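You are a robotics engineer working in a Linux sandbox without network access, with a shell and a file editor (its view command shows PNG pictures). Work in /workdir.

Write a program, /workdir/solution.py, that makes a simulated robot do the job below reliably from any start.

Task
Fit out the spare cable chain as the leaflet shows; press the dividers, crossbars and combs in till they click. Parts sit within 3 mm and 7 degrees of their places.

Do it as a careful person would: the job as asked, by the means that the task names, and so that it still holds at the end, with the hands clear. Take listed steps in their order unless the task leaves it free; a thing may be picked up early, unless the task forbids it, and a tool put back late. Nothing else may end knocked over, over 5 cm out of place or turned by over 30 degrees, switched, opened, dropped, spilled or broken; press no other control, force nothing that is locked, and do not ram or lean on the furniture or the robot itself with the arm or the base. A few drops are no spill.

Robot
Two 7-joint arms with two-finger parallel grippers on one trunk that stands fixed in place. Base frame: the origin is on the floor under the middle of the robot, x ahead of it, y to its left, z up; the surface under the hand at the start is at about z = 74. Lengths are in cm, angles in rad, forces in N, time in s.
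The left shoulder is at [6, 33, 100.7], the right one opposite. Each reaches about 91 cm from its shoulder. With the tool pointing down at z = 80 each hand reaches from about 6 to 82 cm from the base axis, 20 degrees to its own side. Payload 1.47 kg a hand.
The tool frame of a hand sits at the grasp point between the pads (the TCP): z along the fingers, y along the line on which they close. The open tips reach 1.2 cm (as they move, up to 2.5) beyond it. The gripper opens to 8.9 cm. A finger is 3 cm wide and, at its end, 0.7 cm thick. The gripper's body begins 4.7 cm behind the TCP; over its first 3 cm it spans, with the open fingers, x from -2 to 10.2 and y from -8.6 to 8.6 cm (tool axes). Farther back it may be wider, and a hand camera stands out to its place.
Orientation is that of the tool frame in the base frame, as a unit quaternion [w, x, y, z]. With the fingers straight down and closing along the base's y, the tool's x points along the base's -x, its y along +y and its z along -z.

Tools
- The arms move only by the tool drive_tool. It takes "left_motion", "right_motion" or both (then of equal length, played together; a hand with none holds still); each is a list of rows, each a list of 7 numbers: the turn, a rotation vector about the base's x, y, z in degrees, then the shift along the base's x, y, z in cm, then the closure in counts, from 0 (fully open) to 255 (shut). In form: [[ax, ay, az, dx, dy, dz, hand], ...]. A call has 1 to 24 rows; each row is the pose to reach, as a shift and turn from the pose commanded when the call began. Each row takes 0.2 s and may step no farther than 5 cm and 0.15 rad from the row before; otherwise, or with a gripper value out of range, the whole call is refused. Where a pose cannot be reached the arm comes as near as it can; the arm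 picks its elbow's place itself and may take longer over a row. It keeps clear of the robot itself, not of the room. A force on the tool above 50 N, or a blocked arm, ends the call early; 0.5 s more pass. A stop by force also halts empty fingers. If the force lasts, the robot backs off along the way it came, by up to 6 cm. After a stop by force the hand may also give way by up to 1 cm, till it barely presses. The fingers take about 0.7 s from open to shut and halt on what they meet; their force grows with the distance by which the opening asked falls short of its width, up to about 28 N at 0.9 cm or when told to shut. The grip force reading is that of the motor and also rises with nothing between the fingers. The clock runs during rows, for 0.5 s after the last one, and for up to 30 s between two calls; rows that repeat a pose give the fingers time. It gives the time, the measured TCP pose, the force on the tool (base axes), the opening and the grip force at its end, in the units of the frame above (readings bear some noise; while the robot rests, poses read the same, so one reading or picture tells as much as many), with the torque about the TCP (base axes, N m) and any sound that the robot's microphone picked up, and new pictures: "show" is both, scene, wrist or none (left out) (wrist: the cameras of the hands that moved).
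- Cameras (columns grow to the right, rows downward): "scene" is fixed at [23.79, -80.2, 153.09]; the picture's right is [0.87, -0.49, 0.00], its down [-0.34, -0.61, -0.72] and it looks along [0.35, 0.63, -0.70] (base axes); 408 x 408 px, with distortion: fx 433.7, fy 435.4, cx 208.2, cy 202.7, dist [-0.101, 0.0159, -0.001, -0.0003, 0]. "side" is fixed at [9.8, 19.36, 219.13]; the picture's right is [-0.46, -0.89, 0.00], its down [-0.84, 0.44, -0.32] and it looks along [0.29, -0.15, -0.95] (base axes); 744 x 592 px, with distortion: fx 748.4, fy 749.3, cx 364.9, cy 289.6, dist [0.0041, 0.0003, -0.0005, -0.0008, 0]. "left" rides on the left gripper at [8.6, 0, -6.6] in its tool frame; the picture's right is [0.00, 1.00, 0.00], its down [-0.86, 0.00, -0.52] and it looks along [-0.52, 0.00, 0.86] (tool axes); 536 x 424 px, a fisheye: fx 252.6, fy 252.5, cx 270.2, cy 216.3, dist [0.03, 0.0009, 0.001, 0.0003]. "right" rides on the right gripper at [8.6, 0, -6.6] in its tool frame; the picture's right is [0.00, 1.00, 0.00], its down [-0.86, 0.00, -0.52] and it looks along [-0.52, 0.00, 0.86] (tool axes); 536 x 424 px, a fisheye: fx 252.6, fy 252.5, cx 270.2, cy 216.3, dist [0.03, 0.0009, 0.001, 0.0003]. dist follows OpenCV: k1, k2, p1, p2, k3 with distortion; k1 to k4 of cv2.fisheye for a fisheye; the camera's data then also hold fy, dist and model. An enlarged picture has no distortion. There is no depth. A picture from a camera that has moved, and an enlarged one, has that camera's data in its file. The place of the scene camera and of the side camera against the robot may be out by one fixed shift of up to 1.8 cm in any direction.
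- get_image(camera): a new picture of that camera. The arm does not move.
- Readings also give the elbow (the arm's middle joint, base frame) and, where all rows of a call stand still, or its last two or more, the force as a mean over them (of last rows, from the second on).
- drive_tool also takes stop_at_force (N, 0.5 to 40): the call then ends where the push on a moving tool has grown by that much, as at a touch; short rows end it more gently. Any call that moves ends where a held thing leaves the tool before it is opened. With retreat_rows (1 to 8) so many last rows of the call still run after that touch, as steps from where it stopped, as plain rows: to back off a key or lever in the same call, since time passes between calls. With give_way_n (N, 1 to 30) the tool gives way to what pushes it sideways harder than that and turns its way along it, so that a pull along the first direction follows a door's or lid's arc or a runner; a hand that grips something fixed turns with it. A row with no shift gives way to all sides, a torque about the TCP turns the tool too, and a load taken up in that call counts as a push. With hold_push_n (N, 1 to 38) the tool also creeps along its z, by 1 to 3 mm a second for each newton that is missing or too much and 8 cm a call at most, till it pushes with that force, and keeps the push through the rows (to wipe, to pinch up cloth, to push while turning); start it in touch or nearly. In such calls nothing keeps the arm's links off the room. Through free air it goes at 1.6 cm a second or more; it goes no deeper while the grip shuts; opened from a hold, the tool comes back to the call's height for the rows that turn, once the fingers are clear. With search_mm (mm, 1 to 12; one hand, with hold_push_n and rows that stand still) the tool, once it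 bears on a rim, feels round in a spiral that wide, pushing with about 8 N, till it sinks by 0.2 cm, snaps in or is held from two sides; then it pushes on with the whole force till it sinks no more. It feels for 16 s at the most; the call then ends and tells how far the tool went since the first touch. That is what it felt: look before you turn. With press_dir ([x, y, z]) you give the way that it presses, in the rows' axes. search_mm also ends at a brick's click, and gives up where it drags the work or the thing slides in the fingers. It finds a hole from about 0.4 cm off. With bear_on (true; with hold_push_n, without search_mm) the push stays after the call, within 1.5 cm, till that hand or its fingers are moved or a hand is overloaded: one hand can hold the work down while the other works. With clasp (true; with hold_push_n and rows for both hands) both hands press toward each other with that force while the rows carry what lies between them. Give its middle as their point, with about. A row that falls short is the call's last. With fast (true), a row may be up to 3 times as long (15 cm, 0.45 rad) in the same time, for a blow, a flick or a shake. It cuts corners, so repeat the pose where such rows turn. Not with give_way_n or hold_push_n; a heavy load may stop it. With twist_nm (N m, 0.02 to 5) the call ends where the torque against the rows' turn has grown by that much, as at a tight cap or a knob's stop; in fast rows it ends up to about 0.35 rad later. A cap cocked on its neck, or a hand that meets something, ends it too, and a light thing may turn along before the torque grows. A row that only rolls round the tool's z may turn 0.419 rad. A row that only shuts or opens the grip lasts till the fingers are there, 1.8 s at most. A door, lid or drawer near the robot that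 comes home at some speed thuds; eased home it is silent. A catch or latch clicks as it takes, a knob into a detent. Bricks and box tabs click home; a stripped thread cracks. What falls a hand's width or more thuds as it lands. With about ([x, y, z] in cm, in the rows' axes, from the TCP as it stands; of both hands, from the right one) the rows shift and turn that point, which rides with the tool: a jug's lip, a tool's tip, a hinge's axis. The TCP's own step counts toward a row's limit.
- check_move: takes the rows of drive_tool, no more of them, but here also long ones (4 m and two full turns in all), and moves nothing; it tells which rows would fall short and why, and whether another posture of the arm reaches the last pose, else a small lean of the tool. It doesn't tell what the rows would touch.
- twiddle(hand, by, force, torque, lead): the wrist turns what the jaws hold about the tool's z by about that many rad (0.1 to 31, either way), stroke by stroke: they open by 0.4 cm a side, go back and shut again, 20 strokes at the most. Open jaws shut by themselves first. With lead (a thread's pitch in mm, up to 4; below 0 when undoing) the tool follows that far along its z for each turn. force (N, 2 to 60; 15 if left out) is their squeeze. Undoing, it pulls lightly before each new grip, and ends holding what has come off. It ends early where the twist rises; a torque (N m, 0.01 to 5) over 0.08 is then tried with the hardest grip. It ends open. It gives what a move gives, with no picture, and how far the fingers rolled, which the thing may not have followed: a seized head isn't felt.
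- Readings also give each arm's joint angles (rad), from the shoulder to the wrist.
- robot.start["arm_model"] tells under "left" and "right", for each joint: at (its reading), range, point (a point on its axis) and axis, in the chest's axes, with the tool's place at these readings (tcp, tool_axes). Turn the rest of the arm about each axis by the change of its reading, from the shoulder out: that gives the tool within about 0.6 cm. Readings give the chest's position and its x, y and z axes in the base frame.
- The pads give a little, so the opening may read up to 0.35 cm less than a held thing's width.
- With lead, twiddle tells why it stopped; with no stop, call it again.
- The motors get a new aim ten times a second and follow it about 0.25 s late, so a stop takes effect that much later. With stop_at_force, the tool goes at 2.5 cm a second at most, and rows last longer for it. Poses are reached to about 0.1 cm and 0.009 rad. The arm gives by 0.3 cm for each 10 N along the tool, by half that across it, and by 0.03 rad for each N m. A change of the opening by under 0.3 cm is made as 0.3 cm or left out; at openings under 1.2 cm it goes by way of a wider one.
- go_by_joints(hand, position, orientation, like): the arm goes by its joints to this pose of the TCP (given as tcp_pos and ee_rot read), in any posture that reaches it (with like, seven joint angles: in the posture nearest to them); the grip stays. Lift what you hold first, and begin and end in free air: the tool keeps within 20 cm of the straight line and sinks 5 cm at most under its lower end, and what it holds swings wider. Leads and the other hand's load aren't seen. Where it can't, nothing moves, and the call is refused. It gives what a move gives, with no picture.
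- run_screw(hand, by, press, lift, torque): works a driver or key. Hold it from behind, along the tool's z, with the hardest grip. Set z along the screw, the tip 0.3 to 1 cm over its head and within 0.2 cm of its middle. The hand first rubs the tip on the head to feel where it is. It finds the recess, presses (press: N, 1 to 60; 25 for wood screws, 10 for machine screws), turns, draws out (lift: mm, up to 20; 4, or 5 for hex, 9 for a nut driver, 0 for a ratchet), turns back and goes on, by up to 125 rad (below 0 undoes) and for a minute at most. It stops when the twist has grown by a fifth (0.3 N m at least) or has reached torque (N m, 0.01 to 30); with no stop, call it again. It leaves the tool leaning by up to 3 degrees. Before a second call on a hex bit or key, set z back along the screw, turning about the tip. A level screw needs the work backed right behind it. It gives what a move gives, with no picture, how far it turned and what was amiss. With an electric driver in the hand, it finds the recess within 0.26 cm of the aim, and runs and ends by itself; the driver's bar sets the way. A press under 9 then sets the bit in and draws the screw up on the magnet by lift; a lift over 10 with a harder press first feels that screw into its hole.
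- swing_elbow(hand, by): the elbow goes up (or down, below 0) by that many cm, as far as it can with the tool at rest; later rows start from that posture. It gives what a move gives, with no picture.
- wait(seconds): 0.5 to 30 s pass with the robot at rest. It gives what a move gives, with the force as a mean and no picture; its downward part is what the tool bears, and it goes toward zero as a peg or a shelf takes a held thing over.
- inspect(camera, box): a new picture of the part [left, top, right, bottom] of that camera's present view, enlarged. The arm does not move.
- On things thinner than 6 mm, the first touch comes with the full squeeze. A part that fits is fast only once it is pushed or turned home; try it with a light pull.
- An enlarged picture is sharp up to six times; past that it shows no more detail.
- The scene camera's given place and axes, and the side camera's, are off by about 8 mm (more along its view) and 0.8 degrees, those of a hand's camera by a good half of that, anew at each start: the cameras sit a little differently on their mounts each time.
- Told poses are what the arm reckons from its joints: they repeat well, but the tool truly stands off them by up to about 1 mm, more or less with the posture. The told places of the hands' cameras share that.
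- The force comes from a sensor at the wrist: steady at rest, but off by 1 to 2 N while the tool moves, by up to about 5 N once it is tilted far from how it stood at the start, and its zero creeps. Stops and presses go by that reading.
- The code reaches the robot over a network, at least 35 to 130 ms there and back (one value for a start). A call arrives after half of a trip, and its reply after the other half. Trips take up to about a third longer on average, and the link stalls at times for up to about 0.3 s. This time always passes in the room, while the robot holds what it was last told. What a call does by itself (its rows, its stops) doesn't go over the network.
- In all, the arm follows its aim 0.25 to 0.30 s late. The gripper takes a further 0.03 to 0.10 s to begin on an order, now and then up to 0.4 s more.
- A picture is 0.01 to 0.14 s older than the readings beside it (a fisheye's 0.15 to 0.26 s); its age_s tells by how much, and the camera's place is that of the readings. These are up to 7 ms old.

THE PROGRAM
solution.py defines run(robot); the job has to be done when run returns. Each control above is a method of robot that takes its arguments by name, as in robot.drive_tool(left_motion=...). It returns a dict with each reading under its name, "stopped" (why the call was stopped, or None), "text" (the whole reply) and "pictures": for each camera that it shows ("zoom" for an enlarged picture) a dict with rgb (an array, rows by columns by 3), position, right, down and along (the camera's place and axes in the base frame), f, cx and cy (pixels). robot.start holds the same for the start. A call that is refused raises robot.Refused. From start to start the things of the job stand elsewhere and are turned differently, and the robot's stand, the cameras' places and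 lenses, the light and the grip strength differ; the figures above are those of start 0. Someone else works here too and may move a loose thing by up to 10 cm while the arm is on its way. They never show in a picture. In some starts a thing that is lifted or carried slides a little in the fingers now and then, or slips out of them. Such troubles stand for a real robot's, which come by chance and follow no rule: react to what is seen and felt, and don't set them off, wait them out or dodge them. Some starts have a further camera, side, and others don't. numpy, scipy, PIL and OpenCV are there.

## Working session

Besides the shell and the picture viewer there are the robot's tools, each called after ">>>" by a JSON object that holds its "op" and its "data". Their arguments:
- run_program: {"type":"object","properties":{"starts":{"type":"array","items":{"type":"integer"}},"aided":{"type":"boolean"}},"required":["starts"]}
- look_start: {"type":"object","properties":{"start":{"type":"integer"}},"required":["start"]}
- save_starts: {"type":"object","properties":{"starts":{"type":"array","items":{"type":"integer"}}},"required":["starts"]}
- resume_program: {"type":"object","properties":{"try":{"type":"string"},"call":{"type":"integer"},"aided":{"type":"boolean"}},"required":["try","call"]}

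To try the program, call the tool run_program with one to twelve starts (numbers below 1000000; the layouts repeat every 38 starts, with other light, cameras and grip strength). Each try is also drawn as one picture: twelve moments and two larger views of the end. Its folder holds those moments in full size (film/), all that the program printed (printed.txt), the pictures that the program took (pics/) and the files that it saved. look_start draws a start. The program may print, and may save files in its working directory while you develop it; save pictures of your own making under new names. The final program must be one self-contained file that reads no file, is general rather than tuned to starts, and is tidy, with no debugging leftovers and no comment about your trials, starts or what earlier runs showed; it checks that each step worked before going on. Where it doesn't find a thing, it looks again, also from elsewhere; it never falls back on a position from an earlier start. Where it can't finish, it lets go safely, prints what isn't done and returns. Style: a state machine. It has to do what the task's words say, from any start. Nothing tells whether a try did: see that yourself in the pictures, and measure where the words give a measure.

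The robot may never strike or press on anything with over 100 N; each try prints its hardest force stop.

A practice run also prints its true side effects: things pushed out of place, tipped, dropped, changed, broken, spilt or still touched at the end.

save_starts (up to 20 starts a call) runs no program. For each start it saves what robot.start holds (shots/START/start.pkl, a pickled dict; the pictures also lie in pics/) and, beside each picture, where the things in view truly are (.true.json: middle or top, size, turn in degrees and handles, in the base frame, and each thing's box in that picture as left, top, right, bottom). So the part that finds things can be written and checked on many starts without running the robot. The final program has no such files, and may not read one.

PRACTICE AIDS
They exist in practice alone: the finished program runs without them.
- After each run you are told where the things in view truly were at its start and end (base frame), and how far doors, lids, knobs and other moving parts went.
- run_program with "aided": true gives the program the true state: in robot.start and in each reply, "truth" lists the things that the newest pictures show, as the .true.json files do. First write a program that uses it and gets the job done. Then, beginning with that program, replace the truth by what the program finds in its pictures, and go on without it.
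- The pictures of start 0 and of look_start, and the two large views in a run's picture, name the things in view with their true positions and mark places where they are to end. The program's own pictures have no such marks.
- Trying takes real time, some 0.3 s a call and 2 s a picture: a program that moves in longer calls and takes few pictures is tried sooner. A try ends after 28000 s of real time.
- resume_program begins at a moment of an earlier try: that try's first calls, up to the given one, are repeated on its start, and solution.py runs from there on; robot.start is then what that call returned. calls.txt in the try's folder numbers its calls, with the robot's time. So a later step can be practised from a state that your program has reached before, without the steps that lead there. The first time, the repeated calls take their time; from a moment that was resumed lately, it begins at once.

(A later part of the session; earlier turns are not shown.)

```bash
cd /workdir && cat src/d_view.py && cat t50.py && cat rp.py
```

```text
# ---------------------------------------------------------------------------
# Pictures, and finding a shape's pose in them
# ---------------------------------------------------------------------------
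EDGE_BINS = 12
COLOURS = {     # tests on log(red / green), log(blue / green) and green, each against the table's
    "blue": lambda r, b, g: (b > 0.4) & (b > -0.75 * r),
    "orange": lambda r, b, g: r > 0.43,
    "yellow": lambda r, b, g: (b < -0.7) & (r < 0.35),
    "wood": lambda r, b, g: (r > 0.13) & (r < 0.36) & (b < -0.19) & (b > -0.55),
    "grey": lambda r, b, g: (b - r > 0.05) & (b - r < 0.22) & (g > 0.36) & (g < 0.92),
    "black": lambda r, b, g: (g < 0.36) & (np.abs(b - r) < 0.3),
}


def sample(image, pixels):
    pixels = pixels.astype(np.float32)
    return cv2.remap(image, pixels[..., 0], pixels[..., 1], cv2.INTER_LINEAR, borderMode=cv2.BORDER_REPLICATE)


def table_colour(pictures):
    pixels = np.vstack([rgb[::8, ::8].reshape(-1, 3) for rgb in pictures]).astype(float)
    bright = pixels[pixels[:, 1] >= np.median(pixels[:, 1])]
    clear = bright[bright.max(1) <= max(250, np.percentile(bright.max(1), 10))]
    return np.median(clear / clear[:, 1:2], axis=0) * np.median(bright[:, 1])


class View:
    """An enlarged (hence undistorted) picture, the pose T of its camera, the known bodies, as
    (shape, pose) pairs, that hide parts of it, and the colour that the table has in it."""

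    def __init__(self, rgb, f, centre, T, blockers=(), white=None):
        self.rgb, self.f, self.centre, self.T = rgb, f, np.array(centre, float), T
        self.blockers, self.white = list(blockers), white
        self.size = np.array(rgb.shape[1::-1])

    @property
    def eye(self):
        return self.T[:3, 3]

    def local(self, points):
        return (points - self.eye) @ self.T[:3, :3]

    def project(self, points):
        p = self.local(points)
        return self.f * p[..., :2] / np.maximum(p[..., 2:], 1e-3) + self.centre

    def scale(self, point):
        """Pixels per cm at that point."""
        return self.f / max(self.local(point)[2], 1.0)

    def on_plane(self, pixels, height):
        xy = (np.asarray(pixels, float) - self.centre) / self.f
        rays = np.concatenate([xy, np.ones_like(xy[..., :1])], -1) @ self.T[:3, :3].T
        return self.eye + rays * (height - self.eye[2]) / np.minimum(rays[..., 2:], -1e-3)

    def holds(self, pixels, border=3):
        return ((pixels > border) & (pixels < self.size - 1 - border)).all(-1)

    def cut(self, point, radius, scale, blockers=()):
        """The part of the view round a point, at no more than scale pixels per cm, with further blockers."""
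        middle, half = self.project(point), radius * self.scale(point)
        low, high = (np.clip(middle + s * half, 0, self.size).astype(int) for s in (-1, 1))
        ratio = min(1.0, scale / self.scale(point))
        if (high - low).min() * ratio < 12:
            return None
        return self.window(low, high, ratio, blockers)

    def window(self, low, high, ratio, blockers=()):
        rgb = self.rgb[low[1]:high[1], low[0]:high[0]]
        if ratio < 1:
            rgb = cv2.resize(rgb, None, fx=ratio, fy=ratio, interpolation=cv2.INTER_AREA)
        return View(rgb, self.f * ratio, (self.centre - low + 0.5) * ratio - 0.5, self.T,
                    [*self.blockers, *blockers], self.white)

    def reduced(self, ratio, blockers=()):
        return self.window(np.zeros(2, int), self.size, ratio, blockers)

    @cached_property
    def hues(self):
        rgb = cv2.GaussianBlur(self.rgb.astype(np.float32), (0, 0), 1.0) / self.white.astype(np.float32)
        red, green, blue = np.moveaxis(np.log(rgb + 0.02), 2, 0)
        return red - green, blue - green, rgb[..., 1]

    def tint(self, colour):
        """Where the picture has that colour. The blurred rim of a blue thing does not count as grey."""
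        mask = COLOURS[colour](*self.hues).astype(np.float32)
        return mask * (1 - cv2.dilate(self.tint("blue"), np.ones((7, 7), np.uint8))) if colour == "grey" else mask

    @cached_property
    def tone(self):
        return np.sqrt(self.rgb.astype(np.float32) + 4)

    @cached_property
    def nearness(self):
        """For each pixel one over the depth of the nearest blocker."""
        canvas = np.zeros(self.size[::-1], np.float32)
        for shape, T in self.blockers:
            T = inverse(self.T) @ T
            for corners, faces in zip(shape.solids, shape.faces):
                p = corners @ T[:3, :3].T + T[:3, 3]
                if p[:, 2].min() < 0.5:
                    continue
                pixels = self.f * p[:, :2] / p[:, 2:] + self.centre
                if (pixels.max(0) < 0).any() or (pixels.min(0) > self.size).any():
                    continue
                normals = faces[:, :3] @ T[:3, :3].T
                offsets = faces[:, 3] - normals @ T[:3, 3]
                n = -normals[offsets > 1e-3] / offsets[offsets > 1e-3, None]
                paint(canvas, pixels, np.c_[n[:, :2] / self.f, n[:, 2] - n[:, :2] @ self.centre / self.f])
        return canvas

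    def shows(self, points, slack=0.2):
        """Which points lie in the picture with no blocker in front of them."""
        pixels = self.project(points)
        u, v = np.moveaxis(np.clip(pixels + 0.5, 0, self.size - 1).astype(int), -1, 0)
        return self.holds(pixels) & (self.nearness[v, u] * (self.local(points)[..., 2] - slack) < 1)

    @cached_property
    def edge_maps(self):
        """For each direction of the normal, the distance (pixels) to the nearest such edge."""
        smooth = cv2.GaussianBlur(self.tone, (0, 0), 0.8)
        gx, gy = (cv2.Sobel(smooth, cv2.CV_32F, *order, scale=1 / 8) for order in ((1, 0), (0, 1)))
        xx, yy, xy = (gx * gx).sum(2), (gy * gy).sum(2), (gx * gy).sum(2)
        size, normal = np.sqrt(xx + yy), np.arctan2(2 * xy, xx - yy) / 2
        limit = 1000 * max(0.12, 3 * np.percentile(size, 30))
        dx, dy = ((1000 * size * f(normal)).astype(np.int16) for f in (np.cos, np.sin))
        edge = cv2.Canny(dx, dy, 0.7 * limit, 1.3 * limit, L2gradient=True) > 0
        maps = []
        for k in range(EDGE_BINS):
            like = np.cos(2 * (normal - np.pi * k / EDGE_BINS)) > np.cos(2 * np.radians(20))
            maps.append(cv2.distanceTransform((~(edge & like)).astype(np.uint8), cv2.DIST_L2, 3))
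        return np.minimum(maps, 200)


def edge_jacobian(f, R, points, local, normals):
    """How edge points (body frame; local: camera frame) move along their image normals as the
    body, turned by R against the camera, twists in its own frame."""
    depth = local[..., 2:]
    g = np.concatenate([normals, -(normals * local[..., :2]).sum(-1, keepdims=True) / depth], -1)
    g = (g * (f / depth)) @ R
    return np.concatenate([np.cross(points, g), g], -1)


def match(shape, poses, views, tolerance, tints, spread=None):
    """The merit of each of many poses: how well the shape's edges meet the pictures' edges, to
    within tolerance (cm), and how well it covers its colour. With spread, also the poses after
    one step toward these edges."""
    edges, faces = shape.aspects
    merit, H, g = 0, 0, 0
    for view, tint in zip(views, tints):
        T = (inverse(view.T) @ poses).astype(np.float32)
        R, Rt, t = T[:, :3, :3], T[:, :3, :3].transpose(0, 2, 1), T[:, None, :3, 3]
        aspect = (-(t @ R)[:, 0] @ SIGHTS.T.astype(np.float32)).argmax(1)
        width, height = map(int, view.size)

        def cells(u, v):
            return np.clip(v, 0, height - 1).astype(np.int32) * width + np.clip(u, 0, width - 1).astype(np.int32)

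        def place(points):
            local = points @ Rt + t
            u, v = (float(view.f) * local[..., k] / local[..., 2] + float(view.centre[k] + 0.5) for k in (0, 1))
            shown = (u > 1) & (v > 1) & (u < width - 1) & (v < height - 1)
            return local, u, v, shown & (view.nearness.take(cells(u, v)) * (local[..., 2] - 0.3) < 1)

        points = edges[aspect, :, 0]
        local, u, v, shown = place(points)
        along = edges[aspect, :, 1] @ Rt
        line = along[..., :2] * local[..., 2:] - local[..., :2] * along[..., 2:]
        normal = np.arctan2(-line[..., 0], line[..., 1])
        layer = np.round(normal * (EDGE_BINS / np.pi)).astype(np.int32) % EDGE_BINS * (width * height)
        miss = view.edge_maps.take(layer + cells(u, v))
        reach = np.maximum(tolerance * float(view.f) / t[..., 2], 1.2)
        hit = 1 / (1 + (miss / reach) ** 2)
        merit = merit + np.where(shown, hit, 0.45).mean(1)
        if tint is not None:
            _, fu, fv, open_to_view = place(faces[aspect])
            merit = merit + 0.5 * (np.where(open_to_view, tint.take(cells(fu, fv)), 0.6).mean(1) - 1)
        if spread is not None:
            nu, nv = np.cos(normal), np.sin(normal)
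            ahead, behind = (view.edge_maps.take(layer + cells(u + s * nu, v + s * nv)) for s in (1, -1))
            J = edge_jacobian(float(view.f), R, points, local, np.stack([nu, nv], -1))
            weighted = (J * (shown * hit ** 2 / reach ** 2)[..., None]).transpose(0, 2, 1)
            H, g = H + weighted @ J, g + weighted @ (miss * np.clip((behind - ahead) / 2, -1, 1))[..., None]
    if spread is None:
        return merit / len(views)
    step = np.linalg.solve(H + np.diag(0.5 / np.square(spread)), g)[..., 0]
    return merit / len(views), poses @ twist(1.3 * step)


def search(shape, guesses, views, spread, tints=None, keep=150, best=4, coarse=1.0):
    """The few unlike poses that match the views best, starting from many guesses; coarse scales
    the tolerances."""
    tints = tints or [None] * len(views)
    if len(guesses) > keep:
        merit = np.concatenate([match(shape, guesses[k:k + 1000], views, 0.25 * coarse, tints)
                                for k in range(0, len(guesses), 1000)])
        guesses = guesses[np.argsort(-merit)[:keep]]
    for k, tolerance in enumerate((0.3, 0.3, 0.25, 0.2, 0.15, 0.15, 0.1, 0.1, 0.07, 0.07)):
        merit, guesses = match(shape, guesses, views, tolerance * coarse, tints, spread)
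        if k in (4, 7):
            guesses = guesses[np.argsort(-merit)[:max(12, len(guesses) // 2)]]
    found = []
    for T in guesses[np.argsort(-match(shape, guesses, views, 0.06 * coarse, tints))]:
        if len(found) < best and all(apart(shape, T, other) > 0.2 * coarse for other in found):
            found.append(T)
    return found


def apart(shape, A, B):
    """How far the corners of a part lie apart in two poses, or in poses that look alike."""
    return np.linalg.norm(apply(A, shape.corners) - apply(B @ shape.alike, shape.corners), axis=2).max(1).min()


def colour_merit(shape, T, view, tint):
    """The share of the shape's outline that is filled with its colour, less the share of its rim that is."""
    inside = np.zeros(view.size[::-1], np.uint8)
    for corners in shape.solids:
        pixels = np.clip(view.project(apply(T, corners)), -1e4, 1e4)
        cv2.fillConvexPoly(inside, cv2.convexHull(np.round(pixels * 16).astype(np.int32)), 1, shift=4)
    free = view.nearness * (view.local(T[:3, 3])[2] - 0.6) < 1
    core = cv2.erode(inside, np.ones((3, 3), np.uint8)) > 0
    rim = cv2.dilate(inside, np.ones((9, 9), np.uint8)) > cv2.dilate(inside, np.ones((3, 3), np.uint8))
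    filled, spilt = (tint[part & free].sum() / max((part & free).sum(), 20) for part in (core, rim))
    return filled - spilt


def face_up(shape, T, views):
    """The pose T; for a crossbar turned over if the face that the views show is ridged where it
    should be plain, or plain where its lugs should be."""
    votes = []
    for view, end in itertools.product(views if shape is CROSSBAR else (), (-1, 1)):
        sight = unit(apply(inverse(T), view.eye) - [0, 4.65 * end, 0.35])
        spots = np.meshgrid(np.linspace(-0.5, 0.5, 7), end * np.arange(3.6, 5.5, 0.05), 0.7 * (sight[2] > 0))
        spots = apply(T, np.stack(spots, -1)[:, :, 0])
        if abs(sight[2]) > 0.45 and view.shows(spots, 1.2).all():
            shade = np.log(sample(view.tone[..., 2], view.project(spots)).mean(1))
            ridged = np.abs(ndimage.gaussian_filter1d(shade, 1.5, order=2, mode="nearest")).max() > 0.008
            votes.append(ridged == (sight[2] > 0))
    return T @ shift(0, 0, 0.7) @ turn(Y, 180) if sum(votes) > len(votes) / 2 else T


def belief(T, spread, axes=np.eye(4)):
    """A prior on a pose: T, with six deviations that are given along some other frame's axes."""
    turned = np.kron(np.eye(2), axes[:3, :3].T @ T[:3, :3])
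    return T, turned.T @ np.diag(1 / np.square(spread)) @ turned


def find_edges(view, pixels, normals, reach):
    """For each pixel the offset, along its normal, of the likeliest edge, and its strength."""
    step = max(0.5, reach / 12)
    along = np.arange(-np.ceil((reach + 3) / step), np.ceil((reach + 3) / step) + 1) * step
    tangents = normals[:, ::-1] * [1, -1]
    line = pixels[:, None] + normals[:, None] * along[:, None]
    profile = sum(sample(view.tone, line + tangents[:, None] * s) for s in (-1.6, 0, 1.6)) / 3
    sigma = max(0.9, 0.8 * step)
    slope = np.linalg.norm(ndimage.gaussian_filter1d(profile, sigma / step, axis=1, order=1), axis=2)
    slope *= sigma / step
    left, mid, right = slope[:, :-2], slope[:, 1:-1], slope[:, 2:]
    near = np.exp(-0.5 * (along[1:-1] / (0.6 * reach)) ** 2) * (np.abs(along[1:-1]) <= reach)
    merit = (mid > left) * (mid >= right) * near * mid / (mid + 0.4)
    k, rows = merit.argmax(1), np.arange(len(pixels))
    left, mid, right = left[rows, k], mid[rows, k], right[rows, k]
    offset = along[k + 1] + step * 0.5 * (left - right) / np.minimum(left - 2 * mid + right, -1e-6)
    found = merit[rows, k] > 0
    return np.where(found, offset, 0), np.where(found, mid, 0)


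def edge_samples(shape, T, view, limit=400):
    """Edge points (body frame) that the view should show, their image normals, and which are outlines."""
    def choose(points):
        shown = np.flatnonzero(view.shows(apply(T, points)))
        return shown[evenly(len(shown), limit)]

    points, tangents, _, outline = shape.seen_edges(apply(inverse(T), view.eye), choose)
    line = view.project(apply(T, points + 0.01 * tangents)) - view.project(apply(T, points))
    return points, unit(line)[:, ::-1] * [1, -1], outline


def best_shift(shape, T, views, spread, step):
    """T, shifted within about twice the spread (base axes) to where its edges meet most of the views' edges."""
    grid = np.stack(np.meshgrid(*[step * np.arange(-n, n + 1) for n in np.round(2 * np.array(spread) / step)]), -1)
    grid = grid.reshape(-1, 1, 3)
    merit, total = np.zeros(len(grid)), 20
    for view in views:
        points, normals, _ = edge_samples(shape, T, view, 200)
        if len(points):
            layer = np.round(np.arctan2(normals[:, 1], normals[:, 0]) * EDGE_BINS / np.pi).astype(int) % EDGE_BINS
            points = apply(T, points)
            u, v = np.moveaxis(np.clip(view.project(points + grid) + 0.5, 0, view.size - 1).astype(int), -1, 0)
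            reach = max(1.0, 0.6 * step * view.scale(points.mean(0)))
            merit += (1 / (1 + (view.edge_maps[layer, v, u] / reach) ** 2)).sum(1)
            total += len(points)
    return shift(grid[np.argmax(merit / total - 0.01 * ((grid[:, 0] / spread) ** 2).sum(1)), 0]) @ T


class Fit:
    """A body's pose T, the share of its edges that the pictures confirm, and the number of edge points seen."""

    def __init__(self, T, score, count):
        self.T, self.score, self.count = T, score, count


def fit_edges(shapes, T, views, reaches, prior, play=0.0):
    """Refine a pose on the views. shapes: the body, or one for each view; reaches: search widths
    (cm) of the rounds; prior: a belief; play: how far (cm) each view may sit off its place."""
    shapes = shapes if isinstance(shapes, list) else [shapes] * len(views)
    centre, firmness = prior
    n = 6 + 2 * len(views)
    slide = np.zeros((len(views), 2))
    for k, reach in enumerate(reaches):
        if k < 2:
            samples = [edge_samples(shape, T, view) for shape, view in zip(shapes, views)]
        seen = []
        for view, (points, normals, outline), moved in zip(views, samples, slide):
            if len(points) < 8:
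                seen.append(None)
                continue
            scale = view.scale(apply(T, points).mean(0))
            pixels = view.project(apply(T, points)) + moved
            width = max(2.0, reach * scale)
            offset, strength = find_edges(view, pixels, normals, width)
            seen.append((pixels + normals * offset[:, None], strength, scale, width))
        for _ in range(3):
            H, g = np.zeros((n, n)), np.zeros(n)
            good = total = 0
            for j, (view, (points, normals, outline), data) in enumerate(zip(views, samples, seen)):
                own = slice(6 + 2 * j, 8 + 2 * j)
                stiffness = 1 / (play * data[2] + 1e-3) ** 2 if data else 1.0
                H[own, own] += stiffness * np.eye(2)
                g[own] -= stiffness * slide[j]
                if not data:
                    continue
                target, strength, scale, width = data
                world, worth = apply(T, points), np.where(outline, 1, 0.4)
                miss = ((target - view.project(world) - slide[j]) * normals).sum(1)
                J = np.zeros((len(miss), n))
                J[:, :6] = edge_jacobian(view.f, view.T[:3, :3].T @ T[:3, :3], points, view.local(world), normals)
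                J[:, own] = normals
                sigma = 0.3 * width
                w = worth * (strength / (strength + 0.25) / (1 + (miss / sigma) ** 2) / (2 * sigma)) ** 2
                w *= min(1.0, 60 / worth.sum())
                H += J.T @ (J * w[:, None])
                g += J.T @ (w * miss)
                hit = np.exp(-0.5 * (miss / max(0.8, 0.03 * scale)) ** 2) * np.minimum(strength / 0.15, 1)
                good, total = good + hit @ worth, total + worth.sum()
            H[:6, :6] += firmness
            g[:6] -= firmness @ untwist(inverse(centre) @ T)
            step = np.linalg.solve(H, g)
            T = T @ twist(step[:6])
            slide += step[6:].reshape(-1, 2)
    return Fit(T, good / max(total, 30), total)


def calibrate(views, openings):
    """How a hand's fingers seem to be displaced in its camera's views of them at several openings."""
    shapes = [finger_tips(opening) for opening in openings]
    grid = np.stack(np.meshgrid(*[np.arange(-1.8, 1.81, 0.12)] * 3), -1).reshape(-1, 3)
    contrast = np.zeros(len(grid))
    for view, shape in zip(views, shapes):
        points, _, across, outline = shape.seen_edges(view.eye)
        rim = np.flatnonzero(outline & (points[:, 2] > -1))
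        grey = view.rgb.mean(2)
        dark = cv2.GaussianBlur((grey < 0.45 * np.percentile(grey, 85)).astype(np.float32), (0, 0), 4)
        for k in rim[evenly(len(rim), 40)]:
            inside, outside = (sample(dark, view.project(points[k] + s * across[k] + grid[None])) for s in (-0.1, 0.1))
            contrast += (inside - outside)[0]

    def best_of(guesses):
        return max((fit_edges(shapes, T, views, (0.15, 0.1, 0.06, 0.04, 0.03, 0.02, 0.02),
                              belief(np.eye(4), [0.03] * 3 + [2.0] * 3)) for T in guesses), key=lambda f: f.score)

    depths = np.round((grid - grid[contrast.argmax()]) @ unit(views[0].eye) / 0.15)
    fit = best_of(shift(grid[np.argmax(contrast - 1e3 * (depths != k))]) for k in range(-5, 6))
    for spread in (0.012, 0.006):
        fit = best_of([fit.T, *twist(RANDOM.normal(0, [spread] * 3 + [5 * spread] * 3, (10, 6))) @ fit.T])
    return fit
exec(open('rp.py').read())
_fe2=fit_edges; ALL=[]
def fit_edges(shapes,T,views,*a):
    r=_fe2(shapes,T,views,*a)
    if shapes is CHAIN_FLOOR: ALL.append((NCALL[0],'c',r)); builtins.print('   chain fit',T[:3,3],'->',r.T[:3,3],'%.2f %d'%(r.score,r.count),len(views))
    return r
job=replay('52_1021',int(sys.argv[1]),int(sys.argv[2]),sys.argv[3])
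pickle.dump([(n,r.T,[(v.rgb,v.f,v.centre,v.T,v.white) for v in r.views]) for n,_,r in ALL],open('/tmp/ch.pkl','wb'))
f=ALL[-1][2]
for x in np.arange(-1.6,1,.2):
    T=shift(x,0,0)@f.T; g=_fe2(CHAIN_FLOOR,T,f.views,(.12,.1,.08,.06,.05),belief(T,[.002,.002,.004,.1,.2,.05]),.03); builtins.print('%.1f'%x,g.T[:3,3],'%.2f %d'%(g.score,g.count))
    if abs(x+.8)<.01: G=g
showfits([(0,'wrong',f),(0,'right',G)],size=700,cols=2)
# replay helper: exec(open('rp.py').read()); job=replay(run,call,until)
OFFLINE=True
exec(open('/workdir/dv.py').read()); exec(compile(open('/workdir/hooks.py').read(),'hooks.py','exec')); hook_states()
class Done(BaseException): pass
def rundir(r): return sorted(glob.glob('/workdir/runs/%03d_start%s'%(int(str(r).split('_')[0]),str(r).split('_')[1]+'' if '_' in str(r) else '*')))[0]
def tape(r):
    out=[]
    with open(rundir(r)+'/tape.pkl','rb') as f:
        try:
            while True: out.append(pickle.load(f))
        except EOFError: pass
    return out
def unpackr(r): return {**r,'pictures':{k:{**p,'rgb':cv2.imdecode(p['rgb'],1)} for k,p in r['pictures'].items()}}
class Tape:
    class Refused(Exception): pass
    def __init__(s,r,n,until): s.t=[e for e in tape(r) if e[0]>n or (e[0]==n and isinstance(e[2],str))]; s.until=until; s.last=None
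    def __getattr__(s,tool):
        def f(**a):
            if not s.t or s.t[0][0]>s.until: raise Done('end of tape')
            if tool=='drive_tool' and s.t[0][1]!=tool and s.last: return {**s.last,'stopped':None,'text':''}
            while tool!='drive_tool' and s.t[0][1]=='drive_tool' and len(s.t)>1: s.t.pop(0)
            n,t,r=s.t.pop(0); NCALL[0]=n-(not isinstance(r,str)); s.last=r
            if t!=tool: raise Done('diverged at %d: %s instead of %s'%(n,tool,t))
            if isinstance(r,str): raise s.Refused(r)
            return unpackr(r)
        return f
def state(r,n,name='',until=9999):
    f=[f for f in sorted(glob.glob(rundir(r)+'/st/*%s.pkl'%name),key=os.path.getmtime) if int(os.path.basename(f)[:4])<=n]
    n0=int(os.path.basename(f[-1])[:4]); f=[g for g in f if int(os.path.basename(g)[:4])==n0][0]
    return load_state(f,Tape(r,n0,until))
def replay(r,n,until,name=''):
    job=state(r,n,name,until)
    try: job.run()
    except Done as e: log(e)
    return job
def showfits(fits=None,size=420,cols=4,gamma=.6,out='v/a.png'):
    ims=[]
    for n,name,f in FITS if fits is None else fits:
        for k,v in enumerate(f.views):
            im=overlay(v,[(f.shapes[k] if isinstance(f.shapes,list) else f.shapes,f.T)],gamma,size/v.size.max()); cv2.putText(im,'%d %s %.2f'%(n,name,f.score),(2,14),0,.5,(255,0,255),1); ims.append(im[:size,:size])
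    mont(ims,out,min(cols,len(ims)))
def topview(W,centre,r=14,extra=(),px=420):
    R=W.relief(); u,v=((np.array(centre[:2])-AREA[0])/R.CELL).astype(int); n=int(r/R.CELL)
    H=np.pad(R.heights,n,constant_values=73)[v:v+2*n,u:u+2*n]; im=cv2.applyColorMap(np.clip((H-73.5)*60,0,255).astype(np.uint8),cv2.COLORMAP_VIRIDIS); im=cv2.resize(im,(px,px),interpolation=cv2.INTER_NEAREST)
    for pts,col in extra:
        q=((pts[:,:2]-np.array(centre[:2])+r)*px/2/r).astype(np.int32); cv2.polylines(im,[cv2.convexHull(q)],True,col,1)
    return np.ascontiguousarray(im[::-1])
def nudgeview(job,d,r=14):
    t=job.thing; tp=probes(0)[0][0]
    return topview(job.world,t.place,r,[(apply(d.first,tp),(0,0,255)),(apply(d.last,tp),(0,128,255))]+[(apply(d.end,s),(255,255,255)) for s in t.shape.solids])
```

```bash
cd /workdir && cat src/c_models.py && cat src/h_job.py
```

```text
# ---------------------------------------------------------------------------
# The things of the job, and the gripper
# ---------------------------------------------------------------------------
PITCH = 6.2         # of the chain's links, which follow one another along its y axis
FLOOR = 1.2         # top of the links' floor bars over the table
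COMB_Y = 18.75      # of the slots in the end brackets
DIVIDER_X = 1.8     # of the slots in the floor bars


def divider_solids():
    prongs = [prism([(s * 0.54, 0.4), (s * 1.3, 0.4), (s * 1.3, 2.2), (s * 0.76, 2.2), (s * 0.54, 1.8)],
                    1, (-0.2, 0.2)) for s in (-1, 1)]
    return [box(2.0, 0.88, (-2.2, -1.6)), box(2.6, 1.2, (-1.6, -1.3)), box(2.6, 0.4, (-1.3, 0.4)), *prongs]


def comb_solids():
    solids = [box(0.88, 6.0, (-1.9, -1.3)), box(1.2, 8.8, (-1.3, -0.1))]
    for y in 1.3 * np.arange(-3, 4):
        solids += [box(1.2, (y - 0.3, y + 0.3), (-0.1, 1.5)), box(1.2, (y - 0.5, y + 0.5), (1.5, 1.9))]
    return solids


def crossbar_solids():
    return [box(2.2, 11.6, (0.0, 0.7))] + [box(1.8, (s * 4.4, s * 4.9), (-0.7, 0.0)) for s in (-1, 1)]


def shelf_solids():
    return [box(2.4, 3.0, 0.4)] + [box(1.0, (s * 1.5, s * 2.6), 0.4) for s in (-1, 1)]


def slab(xs, ys, zs, columns=(), rows=()):
    """A slab with a hole wherever one of the columns (from x, to x) crosses one of the rows."""
    x, y = [xs[0], *np.ravel(columns), xs[1]], [ys[0], *np.ravel(rows), ys[1]]
    return ([box(xs, y[k:k + 2], zs) for k in range(0, len(y), 2)]
            + [box(x[k:k + 2], row, zs) for row in rows for k in range(0, len(x), 2)])


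def spans(middles, length):
    return [(m - length / 2, m + length / 2) for m in middles]


def chain_floor():
    solids = [box(14.8, 42, (0, 0.4))]
    for y in (-COMB_Y, *PITCH * np.arange(-2, 3), COMB_Y):
        slots = {PITCH: (spans((-DIVIDER_X, DIVIDER_X), 1.0), spans([y], 2.1)),
                 COMB_Y: (spans([0], 6.12), spans([y], 1.0))}.get(abs(y), ())
        solids += slab((-5, 5), (y - 1.6, y + 1.6), (0.41, FLOOR), *slots)
    return solids


def chain_walls():
    solids = []
    for side in (-1, 1):
        x = (side * 5.0, side * 5.8)
        for y in PITCH * np.arange(-2, 3):
            solids.append(box(x, (y - 1.18, y + 1.18), (0.4, 5.1)))
        for y in PITCH * np.arange(-1.5, 2):
            solids.append(box(x, (y - 1.92, y + 1.92), (0.4, 5.8)))
        for s in (-1, 1):
            outline = [(13.58, 0.4), (20.35, 0.4), (20.35, 2.5), (17.45, 5.8), (13.58, 5.8)]
            solids.append(prism([(s * y, z) for y, z in outline], 0, x))
    return solids


def divider_holder_solids():
    ribs = [box((s * 2.8, s * 3.85), (3.5, 10.1), (0.87, 1.9)) for s in (-1, 1)]
    pockets = slab((-7.5, 7.5), (-10.5, 2.2), (0.87, 1.6), spans((-3.3, 3.3), 2.2), spans((-7.5, -1.0), 1.05))
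    return [box(15, 21, (0, 0.87)), *pockets, *ribs]


def rounded(half, front, back, radius, both):
    """Outline (x, z) of a plate with round corners at its front, or at both ends."""
    t = np.linspace(0, np.pi / 2, 5)
    side = list(zip(half - radius * (1 - np.sin(t)), front - radius * (1 - np.cos(t))))
    side += [(x, front + back - z) for x, z in side[::-1]] if both else [(half, back)]
    return side + [(-x, z) for x, z in side[::-1]]


DIVIDER = Shape(divider_solids(), 0.1, 0.05)
COMB = Shape(comb_solids(), 0.15, 0.05)
CROSSBAR = Shape(crossbar_solids(), 0.15, 0.06)
SHELF = Shape(shelf_solids(), 0.1, 0.04, alike=(np.eye(4), HALF_TURN, turn(X, 180), turn(Y, 180)))
CHAIN_FLOOR = Shape(chain_floor(), 0.2, 0.03)
CHAIN_WALLS = Shape(chain_walls())
DIVIDER_HOLDER = Shape(divider_holder_solids(), 0.3, 0.03)
COMB_HOLDER = Shape([box(27, 5, (0, 1.0)),
                     *slab((-13.5, 13.5), (-2.5, 2.5), (1.0, 1.7), spans((-7, 7), 6.2), spans([0], 1.05))], 0.3, 0.03)
FINGER_TIP = Shape([prism(rounded(1.47, -0.12, -3.86, 0.29, True), 1, (0, 0.2)),
                    prism(rounded(1.59, 0, -3.99, 0.38, False), 1, (0.2, 0.7))])
LEAFLET = Shape([box(19.3, 42, (0, 0.4)),
                 prism([(-9.65, 0.4), (9.25, 26.5), (9.65, 26.2), (-9.1, 0.4)], 1, (-21, 21))], 0.5)
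STAND = Shape([LEAFLET.corners])    # the leaflet with the props behind it

OPEN = 8.89         # the gripper's widest opening
PER_COUNT = 0.035   # and how much it closes for each count
MOUNT = frame([-0.517, 0, 0.856], [-0.856, 0, -0.517], [8.6, 0, -6.6])      # of a hand's camera, as built
PALM = Shape([box(4.6, 10.4, (-8, -4.6)), prism([(-2.3, -5), (2.3, -5), (3.7, -15), (-3.7, -15)], 1, (-5.2, 5.2)),
              box((-5.6, 0), 3.4, (-12, -8.3)),
              np.vstack([apply(MOUNT, box(3.2, 3.2, (-3.0, 0.1))), box((2, 4), 3.2, (-15, -11))]),
              prism(5 * np.c_[np.cos(np.arange(8) * np.pi / 4), np.sin(np.arange(8) * np.pi / 4)], 2, (-30, -15))])


def tip_of(opening):
    """How far the finger tips reach beyond the TCP."""
    return np.sqrt(30.25 - (opening / 2 - 0.9) ** 2) - 2.984


@lru_cache(maxsize=32)
def finger_tips(opening):
    side = shift(0, opening / 2, tip_of(opening))
    lean = turn(Y, -0.14)
    return Shape.joined([(FINGER_TIP, lean @ side), (FINGER_TIP, lean @ HALF_TURN @ side)], 0.08)


@lru_cache(maxsize=64)
def fingers(opening):
    """Both fingers with their links."""
    y, z = opening / 2, tip_of(opening)
    knee = np.array([5.35, -3.9]) + opening * np.array([0.365, -0.3])
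    links = [(y + 0.5, z - 3.9), (y + 1.7, z - 3.9), knee + [0, 0.5], knee - [0, 0.9], (5.2, -10), (1.4, -7.5)]
    side = [box(3.18, (y, y + 0.7), (z - 4, z - 0.38)),
            prism(rounded(1.59, z, z - 0.5, 0.38, False), 1, (y, y + 0.7)),
            box(1.58, (y + 0.7, y + 1.39), (z - 4, z - 1.14)),
            box(2.9, (y + 0.5, y + 1.7), (z - 5.1, z - 3.9)),
            prism([(y + 0.5, z - 4.5), (y + 1.7, z - 4.5), (2.6, -7.5), (1.4, -7.5)], 0, (-1.8, 1.8)),
            prism(links, 0, (-0.8, 0.8))]
    return Shape(side + [apply(HALF_TURN, solid) for solid in side])


def gripper(T, opening):
    return [(fingers(round(opening, 1)), T), (PALM, T)]


# ---------------------------------------------------------------------------
# The job, as a state machine: each state is a method that returns the next one.
# ---------------------------------------------------------------------------
ORDER = (DIVIDERS, SHELVES, CROSSBARS, COMBS)
ENTRY = {DIVIDERS: 0.65, SHELVES: 1.8, CROSSBARS: 0.7, COMBS: 0.65}     # height over its seat at which a part enters
# Places (x, y to the arm's own side) and forward leans of the camera for a survey, and shifts for further ones.
SPOTS = np.array([(60, 42, 12), (76, 42, 22), (76, 14, 22), (60, 14, 12), (43, 14, 9), (43, 42, 9)], float)
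SPOT_SHIFTS = np.array([(0, 0, 0), (-6, -13, 0), (-3, 9, 8)], float)
BERTH = (3.0, 7.0)  # how far a swinging hand and its load keep above things, and away from the leaflet
PRESSES = (8, 14, 19, 24, 28, 32, 36)   # N
TRIALS = ((0.13, 0), (-0.13, 0), (0, 0.2), (0, -0.2), (0.26, 0), (-0.26, 0))    # shifts for a shelf that does not enter
PATIENCE = 20       # setbacks in a row before the job is given up


class Job:
    def __init__(self, robot):
        self.link = Link(robot)
        self.arms = [Arm(self.link, hand) for hand in HANDS]
        self.world = World()
        self.state = self.calibrate
        self.thing = self.arm = self.plan = self.seat = None
        self.surveys = self.fresh_surveys = self.setbacks = self.clicks = self.pops = 0

    def run(self):
        while self.state:
            try:
                self.state = self.state()
            except (Setback, QhullError, ValueError) as setback:     # the last two: a fit that has no solution
                print(f"{self.state.__name__}: {setback}")
                self.setbacks += 1
                if self.thing:
                    self.thing.setbacks += 1
                self.state = self.recover if self.setbacks < PATIENCE + 6 else None
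            self.heed_pops()
        for kind in ORDER:
            if self.open_seats(kind):
                print(f"Not done: {len(self.open_seats(kind))} x {kind.name}")
        if self.loosened() > 0:
            print(f"Not done: {self.loosened()} of the fitted parts came loose and could not be pressed in again")

    # -- what is to be done ---------------------------------------------------
    def open_seats(self, kind):
        taken = [thing.seat for thing in self.world.of(kind) if thing.seat is not None]
        return [seat for seat in SEATS[kind] if all(gap(seat, other)[0] > 1 for other in taken)]

    def due(self):
        """The kind of part whose turn it is."""
        return next((kind for kind in ORDER if self.open_seats(kind)), None)

    def loosened(self):
        """How many of the fitted parts are no longer fast, going by the clicks and pops."""
        fitted = sum(thing.seat is not None and thing.kind is not SHELVES for thing in self.world.things)
        return fitted - self.link.clicks + self.link.pops

    def heed_pops(self):
        """A pop tells that one of the clicked parts near the hand has come loose."""
        if self.link.pops > self.pops:
            self.pops, self.clicks = self.link.pops, self.link.clicks
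            for thing in self.world.things:
                if thing.seat is not None and thing.kind is not SHELVES:
                    thing.shaken |= bool(np.linalg.norm((thing.T - self.arm.T)[:2, 3]) < thing.shape.radius + 3)

    def planner(self, thing=None):
        thing = thing or self.thing
        ready = thing.kind is self.due() and not set(self.world.strays()) - {thing}
        return Planner(self.world, self.arms, thing, self.open_seats(thing.kind) if ready else [])

    # -- getting about --------------------------------------------------------
    def other(self, arm):
        return self.arms[self.arms.index(arm) - 1]

    def rise(self, arm):
        if arm.aim[2, 3] < SAFE - 1.5:
            arm.glide(above(arm, arm.aim))

    def swing(self, arm, goal, q):
        """Go to the goal by the joints; by way of another posture if that keeps farther off things."""
        joints, relief = arm.joints, self.world.relief(arm.load)
        body = np.vstack([fingers(round(arm.opening, 1)).corners, PALM.skin(2.5)]
                         + ([apply(arm.hold, arm.load.shape.skin(1.0))] if arm.load else []))

        def clear(postures, share):
            """Whether the path keeps that share of the berth, or gains it soon where its ends lack it."""
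            path = np.vstack([np.linspace(a, b, 40) for a, b in zip(postures, postures[1:])])
            points = apply(joints.forward(path)[0], body)
            room = np.minimum(relief.clearance(points, 1.5).min(1) / BERTH[0], self.world.leeway(points) / BERTH[1])
            gone = np.r_[0, np.cumsum(np.linalg.norm(np.diff(points, axis=0), axis=2).mean(1))]
            ends = np.minimum(room[0] + 0.04 * gone, room[-1] + 0.04 * (gone[-1] - gone)) - 0.1
            return (room > share * np.minimum(ends, 1)).all()

        between = arm.q + RANDOM.uniform(0.1, 0.9, (900, 1)) * (q - arm.q)
        vias = np.clip(RANDOM.normal(between, RANDOM.uniform(0.1, 0.5, (900, 1))), joints.low + 0.2, joints.high - 0.2)
        stops = joints.forward(vias)[0]
        costs = sum(gap(T, stops)[0] + 10 * np.linalg.norm(vias - angles, axis=1)
                    for T, angles in ((arm.T, arm.q), (goal, q)))
        usable = (stops[:, 2, 3] > SAFE + 3) & (stops[:, 0, 3] > 32) & (joints.stretch(stops) < joints.SPAN - 1)
        ways = [[(goal, q)]] + [[(stops[k], vias[k]), (goal, q)] for k in np.argsort(costs) if usable[k]]
        refusals = 0
        for share, way in itertools.product((1.0, 0.7, 0.5), ways):
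            if refusals < 5 and clear([arm.q] + [angles for _, angles in way], share):
                try:
                    for T, angles in way:
                        arm.swing(T, angles)
                    return
                except Refusal:
                    refusals += 1
        raise Setback(f"the {arm.hand} arm finds no free way")

    def travel(self, arm, goal, q=None, alone=True):
        """Take the arm to a pose at a safe height, with the other one out of its way."""
        if alone:
            self.park(self.other(arm))
        self.rise(arm)
        if q is None:
            (q,), (strain,) = arm.joints.postures(goal[None, None])
            if not np.isfinite(strain):
                raise Setback(f"the {arm.hand} arm cannot reach its goal")
        self.swing(arm, goal, q)

    def park(self, arm):
        if gap(arm.aim, arm.home)[0] > 1:
            self.travel(arm, arm.home, alone=False)

    def visit(self, arm, spot):
        x, y, lean = spot
        turned = HALF_TURN @ turn(Y, lean) @ DOWN
        self.travel(arm, shift(np.array([x, y * arm.side, TABLE + 39]) - apply(turned, MOUNT[:3, 3])) @ turned)

    # -- states: looking ------------------------------------------------------
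    def calibrate(self):
        for arm in self.arms[::-1]:
            for spot in SPOTS[[5, 0, 4, 1]]:
                if arm.trust < 0.76:
                    self.visit(arm, spot)
                    arm.calibrate()
        return self.survey

    def survey(self):
        views = []
        for arm in self.arms:
            own = []
            for spot in SPOTS + SPOT_SHIFTS[self.surveys % len(SPOT_SHIFTS)]:
                self.visit(arm, spot)
                own += [arm.picture(box_) for box_ in ((85, 15, 315, 245), (225, 15, 455, 245))]
            arm.white = table_colour([view.rgb for view in own])
            views += [View(view.rgb, view.f, view.centre, view.T, view.blockers, arm.white) for view in own]
        self.surveys += 1
        self.fresh_surveys += 1
        self.world.update(views)
        return self.choose

    def choose(self):
        """Settle on the next part: one that has come loose or lies in the chain, else the handiest that is due."""
        world, kind = self.world, self.due()
        shaken = [thing for thing in world.things if thing.shaken and thing.seat is not None and self.loosened() > 0]
        self.thing = next((thing for thing in shaken if self.planner(thing).pushing()), None)
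        if self.setbacks >= PATIENCE:
            return self.finish
        if self.thing:
            return self.revisit
        if kind is None:
            return self.finish
        wanted = world.strays() or [thing for thing in world.of(kind) if thing.seat is None]
        if self.fresh_surveys < (0 if not world.missing() else 2 if wanted else 4):
            return self.survey
        if not wanted:
            return self.finish
        self.thing = min(wanted, key=lambda thing: 2 * thing.setbacks + 6 * bool(world.burdens(thing))
                         + world.crowding(thing) - thing.place[2])
        return self.locate

    def look_at(self, radii):
        """Close views of the part from two sides; one pair for each radius."""
        thing, planner = self.thing, self.planner()
        points = apply(thing.T, thing.shape.skin(thing.shape.radius / 3))
        lookouts = [(arm, found) for arm in self.arms for found in [planner.lookout(arm, thing.place, points)] if found]
< truncated lines 312-330 >
...ing, views):
                if np.linalg.norm(self.thing.place - expected) < 2.5:
                    return self.decide
                self.setbacks += 0.25
                return self.locate
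        self.world.things.remove(self.thing)
        self.world.vanished.append(self.thing)
        self.world.update(views)
        self.fresh_surveys = 1
        raise Setback(f"the {self.thing.kind.name} is not where it was")

    def decide(self):
        """Plan how to get hold of the part, or first shift it or take off what lies over it."""
        thing, planner = self.thing, self.planner()
        if self.clicked() and apart(thing.shape, thing.T, self.world.chain @ self.seat) < 0.6:
            return self.check
        for burden in self.world.burdens(thing):
            if burden.setbacks <= thing.setbacks:
                self.thing = burden
                self.setbacks += 0.25
                return self.locate
        pick = planner.pick()
        cost = pick.cost - 4 * (not planner.seats) if pick else np.inf
        nudge = planner.nudge(cost) if cost > 10 else None
        cover = self.world.cover(thing)
        if cover and cost > 10 and min(cost, nudge.cost if nudge else cost) + 2 * self.setbacks > 22:
            cover.seat, cover.clipped, self.thing = None, True, cover
            return self.locate
        if nudge and nudge.cost + 7 < cost + thing.setbacks:
            self.plan = nudge
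            return self.nudge
        if pick is None:
            raise Setback(f"no way to get at the {thing.kind.name}")
        self.plan = pick
        return self.pick

    def approach(self, arm, tool, q, opening):
        """Stop short of a tool pose at the part, and look whether it is still as it was. Gives the
        pose, corrected by what the arm's own camera sees."""
        thing, self.arm = self.thing, arm
        self.travel(arm, above(arm, back(tool, HOVER)), q)
        arm.jaws(opening)
        arm.glide(back(tool, HOVER))
        view = arm.zoom(thing.place, thing.shape.radius + 2.5)
        fit = self.world.verify(thing, thing.T, view, [0.17, 0.17, 0.04])
        if fit is None:
            return tool
        if fit.score < 0.45 or apart(thing.shape, fit.T, thing.T) > 0.7:
            raise Setback(f"the {thing.kind.name} does not lie as it did")
        return fit.T @ inverse(thing.T) @ tool

    # -- states: getting hold of a part ---------------------------------------
    def pick(self):
        thing, plan = self.thing, self.plan
        arm = plan.arm
        thing.misses.append(thing.T @ plan.grasp)
        tool = self.approach(arm, thing.T @ plan.grasp, plan.q, plan.opening)
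        arm.glide(back(tool, 3.0))
        if arm.move(tool, 0.3, stop_at_force=5) and gap(arm.T, tool)[0] > 0.25:
            raise Setback(f"the fingers met something on their way to the {thing.kind.name}")
        if plan.pinch.rate(plan.grasp[None])[0][0] < 0.45:
            arm.touch_down(back(tool, -0.3), plan.pinch.dip(plan.opening) - 0.05)
        arm.grip(thing, plan.pinch, inverse(arm.T) @ tool @ inverse(plan.grasp))
        if arm.move(raised(arm.aim, 4), 0.5, stop_at_force=35 if thing.clipped else 12):
            raise Setback(f"the {thing.kind.name} is caught or has slipped")
        self.rise(arm)
        thing.misses, thing.jams, thing.clipped = [], [], False
        return self.measure

    def nudge(self):
        """Slide the part to an open place with the shut finger tips."""
        thing, plan = self.thing, self.plan
        arm = plan.arm
        thing.misses.append(plan.first)
        tool = self.approach(arm, plan.first, plan.q, 0)
        arm.glide(back(tool, 3.0))
        if arm.move(back(tool, 0.25 + 0.25 * plan.drag), 0.3, stop_at_force=4):
            raise Setback(f"the fingers met something near the {thing.kind.name}")
        arm.touch_down(back(tool, -0.2 - 0.3 * plan.drag), 0.04 * (not plan.drag))
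        start, way = arm.T, (plan.last - plan.first)[:3, 3]
        length = np.linalg.norm(way)
        if plan.drag:
            arm.drag(plan.last @ inverse(plan.first) @ start)
        else:
            arm.move(shift(way + 0.3 * unit(way)) @ arm.aim, 0.4 if length > 3 else 0.2, stop_at_force=6)
        share = (arm.T - start)[:3, 3] @ way / length ** 2
        if share < 0.7:
            thing.jams.append(way)
        thing.T = blend(thing.T, plan.end, share)
        arm.move(shift(-0.3 * (not plan.drag) * unit(way)) @ back(arm.T, 0.1))
        arm.glide(back(arm.aim, 4))
        self.setbacks += 0.5
        return self.locate

    def measure(self):
        """See how the part sits in the hand, and choose what to do with it."""
        arm, planner = self.arm, self.planner()
        arm.measure()
        grasp = inverse(arm.hold)
        bite, _, cost = arm.pinch.rate(grasp[None])
        cost = setting_cost(self.thing.kind, arm.pinch, grasp[None], bite, cost, 1.5)
        costs, seats = planner.settings(arm, arm.pinch, grasp[None], cost, -0.15)
        if np.isfinite(costs[0]):
            self.seat = seats[0]
            return self.carry
        self.plan = planner.passing(arm, arm.pinch, grasp) if planner.seats else None
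        return self.hand_over if self.plan else self.lay

    def hand_over(self):
        _, pinch, taking, (part, q_giver, q_taker) = self.plan
        thing, giver, taker = self.thing, self.arm, self.other(self.arm)
        giving = part @ inverse(giver.hold)
        self.travel(giver, giving, q_giver)
        giver.confirm()
        part = giver.T @ giver.hold
        taker.jaws(pinch.width + 1.0)
        self.travel(taker, shift(0, 8 * taker.side, 0) @ back(part @ taking, 7), q_taker, alone=False)
        taker.glide(back(part @ taking, 5))
        view = taker.zoom(part[:3, 3], thing.shape.radius + 1.5).reduced(1, gripper(giver.T, giver.opening))
        fit = fit_edges(thing.shape, best_shift(thing.shape, part, [view], [0.12] * 3, 0.06), [view],
                        (0.15, 0.12, 0.08, 0.06, 0.05), belief(part, [0.02] * 3 + [0.08] * 3))
        if fit.score > 0.45:
            part = fit.T
        taker.glide(back(part @ taking, 3))
        if taker.move(part @ taking, 0.3, stop_at_force=5):
            taker.glide(back(taker.aim, 6))
            raise Setback("the hands met")
        try:
            taker.grip(thing, pinch, inverse(taking))
        except Setback:
            taker.glide(back(taker.aim, 6))
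            raise
        self.arm = taker
        giver.release(1.0)
        giver.glide(back(giver.aim, 6))
        giver.glide(shift(0, 8 * giver.side, 0) @ giver.aim)
        self.park(giver)
        return self.measure

    def leave(self, arm):
        """Open the jaws, and take the part to lie on whatever is under them."""
        thing = arm.load
        thing.T = self.world.relief(thing).settled(thing.shape, (arm.T @ arm.hold)[None])[0]
        arm.release(1.0)

    def lay(self):
        """Lay the part down at an open place that both arms reach."""
        arm = self.arm
        found = self.planner().laying(arm, inverse(arm.hold))
        if not found:
            raise Setback(f"no place to lay the {self.thing.kind.name} down")
        part, q = found
        tool = part @ inverse(arm.hold)
        self.travel(arm, above(arm, tool), q)
        arm.glide(raised(tool, 1.2))
        arm.move(raised(tool, -0.1), 0.15, stop_at_force=4)
        self.leave(arm)
        arm.glide(back(arm.aim, 4))
        self.setbacks += 0.5
        self.thing.lays += 1
        return self.locate if self.planner().seats else self.choose

    # -- states: putting it in ------------------------------------------------
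    def seated(self):
        """The tool's pose with the held part at its seat."""
        return self.world.chain @ self.seat @ inverse(self.arm.hold)

    def carry(self):
        arm = self.arm
        tool = self.seated()
        over = above(arm, tool)
        self.travel(arm, over, arm.joints.postures(np.array([[over, tool]]))[0][0])
        return self.align

    def align(self):
        """Over the seat, see the chain and the part with the same camera."""
        arm, world = self.arm, self.world
        for height in (7.0, 2.5):
            arm.glide(raised(self.seated(), ENTRY[self.thing.kind] + height))
            place = (world.chain @ self.seat)[:3, 3]
            world.refit_chain([arm.zoom(place, 9)], place, self.thing)
            if height > 5:
                arm.confirm()
        return self.insert

    def proud(self):
        """How high the held part is over its seat."""
        return (self.arm.T @ self.arm.hold - self.world.chain @ self.seat)[2, 3]

    def clicked(self):
        return self.link.clicks > self.clicks

    def feel(self):
        """Feel for the place with the held part. Tells whether it sank in or is held from two sides."""
        touch = self.proud()
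        held = self.arm.move(self.arm.aim, hold_push_n=8, search_mm=5, press_dir=[0, 0, -1])
        self.arm.relax()
        return self.proud() < (0.6 if held or self.proud() < touch - 0.24 else 0.4)

    def sink(self):
        """Let the held part, which touches its place, slide in; feel for the place if it does not."""
        for force in (8, 9, 10):
            if self.proud() < 0.3 or self.clicked() or self.arm.bear(force):
                break
        return self.proud() < 0.3 or self.clicked() or self.feel()

    def insert(self):
        """Lower the part into its place. A shelf, which could lever the dividers out, is not pressed: if
        it comes down on them it is lifted and tried a little to one side."""
        arm, shelf = self.arm, self.thing.kind is SHELVES
        self.clicks = self.link.clicks
        for x, y in ((0, 0), *TRIALS[:shelf * len(TRIALS)]):
            goal = shift(x, y, 0) @ self.seated()
            arm.glide(raised(goal, ENTRY[self.thing.kind] + 0.4))
            arm.move(raised(goal, -0.2), 0.12, stop_at_force=5)
            if self.proud() < 0.4 or (not shelf and self.sink()) or self.clicked():
                return self.let_go if shelf else self.press
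            arm.glide(raised(arm.aim, ENTRY[self.thing.kind] + 0.4 - self.proud()))
        raise Setback(f"the {self.thing.kind.name} does not go in")

    def force_home(self):
        """Press straight down, harder and harder, till there is a click or the tool slips."""
        arm, start = self.arm, self.arm.T
        for force in PRESSES:
            if self.clicked() or gap(start, arm.T)[0] > 0.6 or arm.bear(force):
                break
        arm.move(arm.T)
        arm.relax()

    def press(self):
        """Press the held part home. If it does not give at all, it may stand on the rim after all."""
        touch = self.proud()
        self.force_home()
        if not self.clicked() and self.proud() > touch - 0.3:
            self.feel()
            self.force_home()
        return self.let_go

    def let_go(self):
        arm = self.arm
        self.thing.T = self.world.chain @ self.seat
        arm.release(0.6)
        arm.glide(back(arm.aim, 2.5), 1.0)
        arm.glide(raised(arm.aim, 5))
        return self.check

    def in_place(self, views):
        thing = self.thing
        fits = filter(None, (self.world.verify(thing, thing.T, view, [0.1, 0.1, 0.08]) for view in views))
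        return any(fit.score > 0.55 and apart(thing.shape, fit.T, thing.T) < 0.45 for fit in fits)

    def check(self):
        """See that the part sits in its place, and that it has clicked."""
        arm, thing = self.arm, self.thing
        if not self.in_place([arm.zoom(thing.place, thing.shape.radius + 1.5)]):
            views = next(self.look_at((4,)))
            self.world.refit_chain(views, thing.place, thing)
            thing.T = self.world.chain @ self.seat
            if not self.in_place(views):
                raise Setback(f"the {thing.kind.name} is not in its place")
        if thing.kind is not SHELVES and not self.clicked():
            return self.push
        thing.seat, thing.shaken, self.setbacks, self.clicks = self.seat, False, 0, self.link.clicks
        return self.choose

    def revisit(self):
        """Go back to a fitted part that may have come loose."""
        thing = self.thing
        self.seat, thing.seat = thing.seat, None
        self.clicks = self.link.clicks
        if not self.in_place(next(self.look_at((4,)))):
            thing.shaken = False
            raise Setback(f"the {thing.kind.name} has left its place")
        return self.push

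    def push(self):
        """Press a part that stands in its place home with the shut finger tips."""
        thing, shaken = self.thing, self.thing.shaken
        thing.shaken = False
        found = self.planner().pushing()
        if not found:
            raise Setback(f"no way to press the {thing.kind.name}")
        self.arm, tool, q = found
        tool = self.approach(self.arm, tool, q, 0)
        self.arm.glide(raised(tool, 3))
        self.arm.glide(raised(tool, 0.8))
        if self.arm.move(raised(tool, -0.3), 0.12, stop_at_force=5) and (self.arm.T - tool)[2, 3] < 0.5:
            self.force_home()
        self.arm.glide(raised(self.arm.aim, 7.5))
        if shaken:
            self.clicks = -1    # one that was fast all along takes the push without a sound
        if not self.clicked():
            raise Setback(f"the {thing.kind.name} does not click")
        return self.check

    # -- states: after a setback, and at the end ------------------------------
    def recover(self):
        """Draw back, and go on from whatever is the case."""
        lost = False
        for arm in self.arms:
            arm.aim = arm.T
            if arm.load:
                arm.jaws(0)
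                lost = arm.opening < 0.15
                if lost:
                    self.leave(arm)
            if arm.aim[2, 3] < SAFE - 1.5:
                arm.glide(raised(arm.aim, 2) if arm.load else back(arm.aim, 3), 1.0)
                self.rise(arm)
        self.arm = next((arm for arm in self.arms if arm.load), self.arm)
        if self.arm and self.arm.load:
            if self.setbacks >= PATIENCE + 2 or self.thing.setbacks % 5 == 0:
                return self.put_down
            return self.measure if self.thing.setbacks % 5 < 3 and self.setbacks < PATIENCE else self.lay
        if self.setbacks % 5 >= 4 and not lost:
            return self.survey
        return self.locate if self.thing in self.world.things and (lost or self.thing.setbacks % 2) else self.choose

    def put_down(self):
        """Lower whatever the hand holds straight down till it rests, and let go."""
        arm = self.arm
        arm.move(raised(arm.aim, TABLE - arm.aim[2, 3]), 0.4, stop_at_force=4)
        self.leave(arm)
        arm.glide(raised(arm.aim, 4))
        return self.locate

    def finish(self):
        for arm in self.arms:
            self.park(arm)
        return None


def run(robot):
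    Job(robot).run()
```

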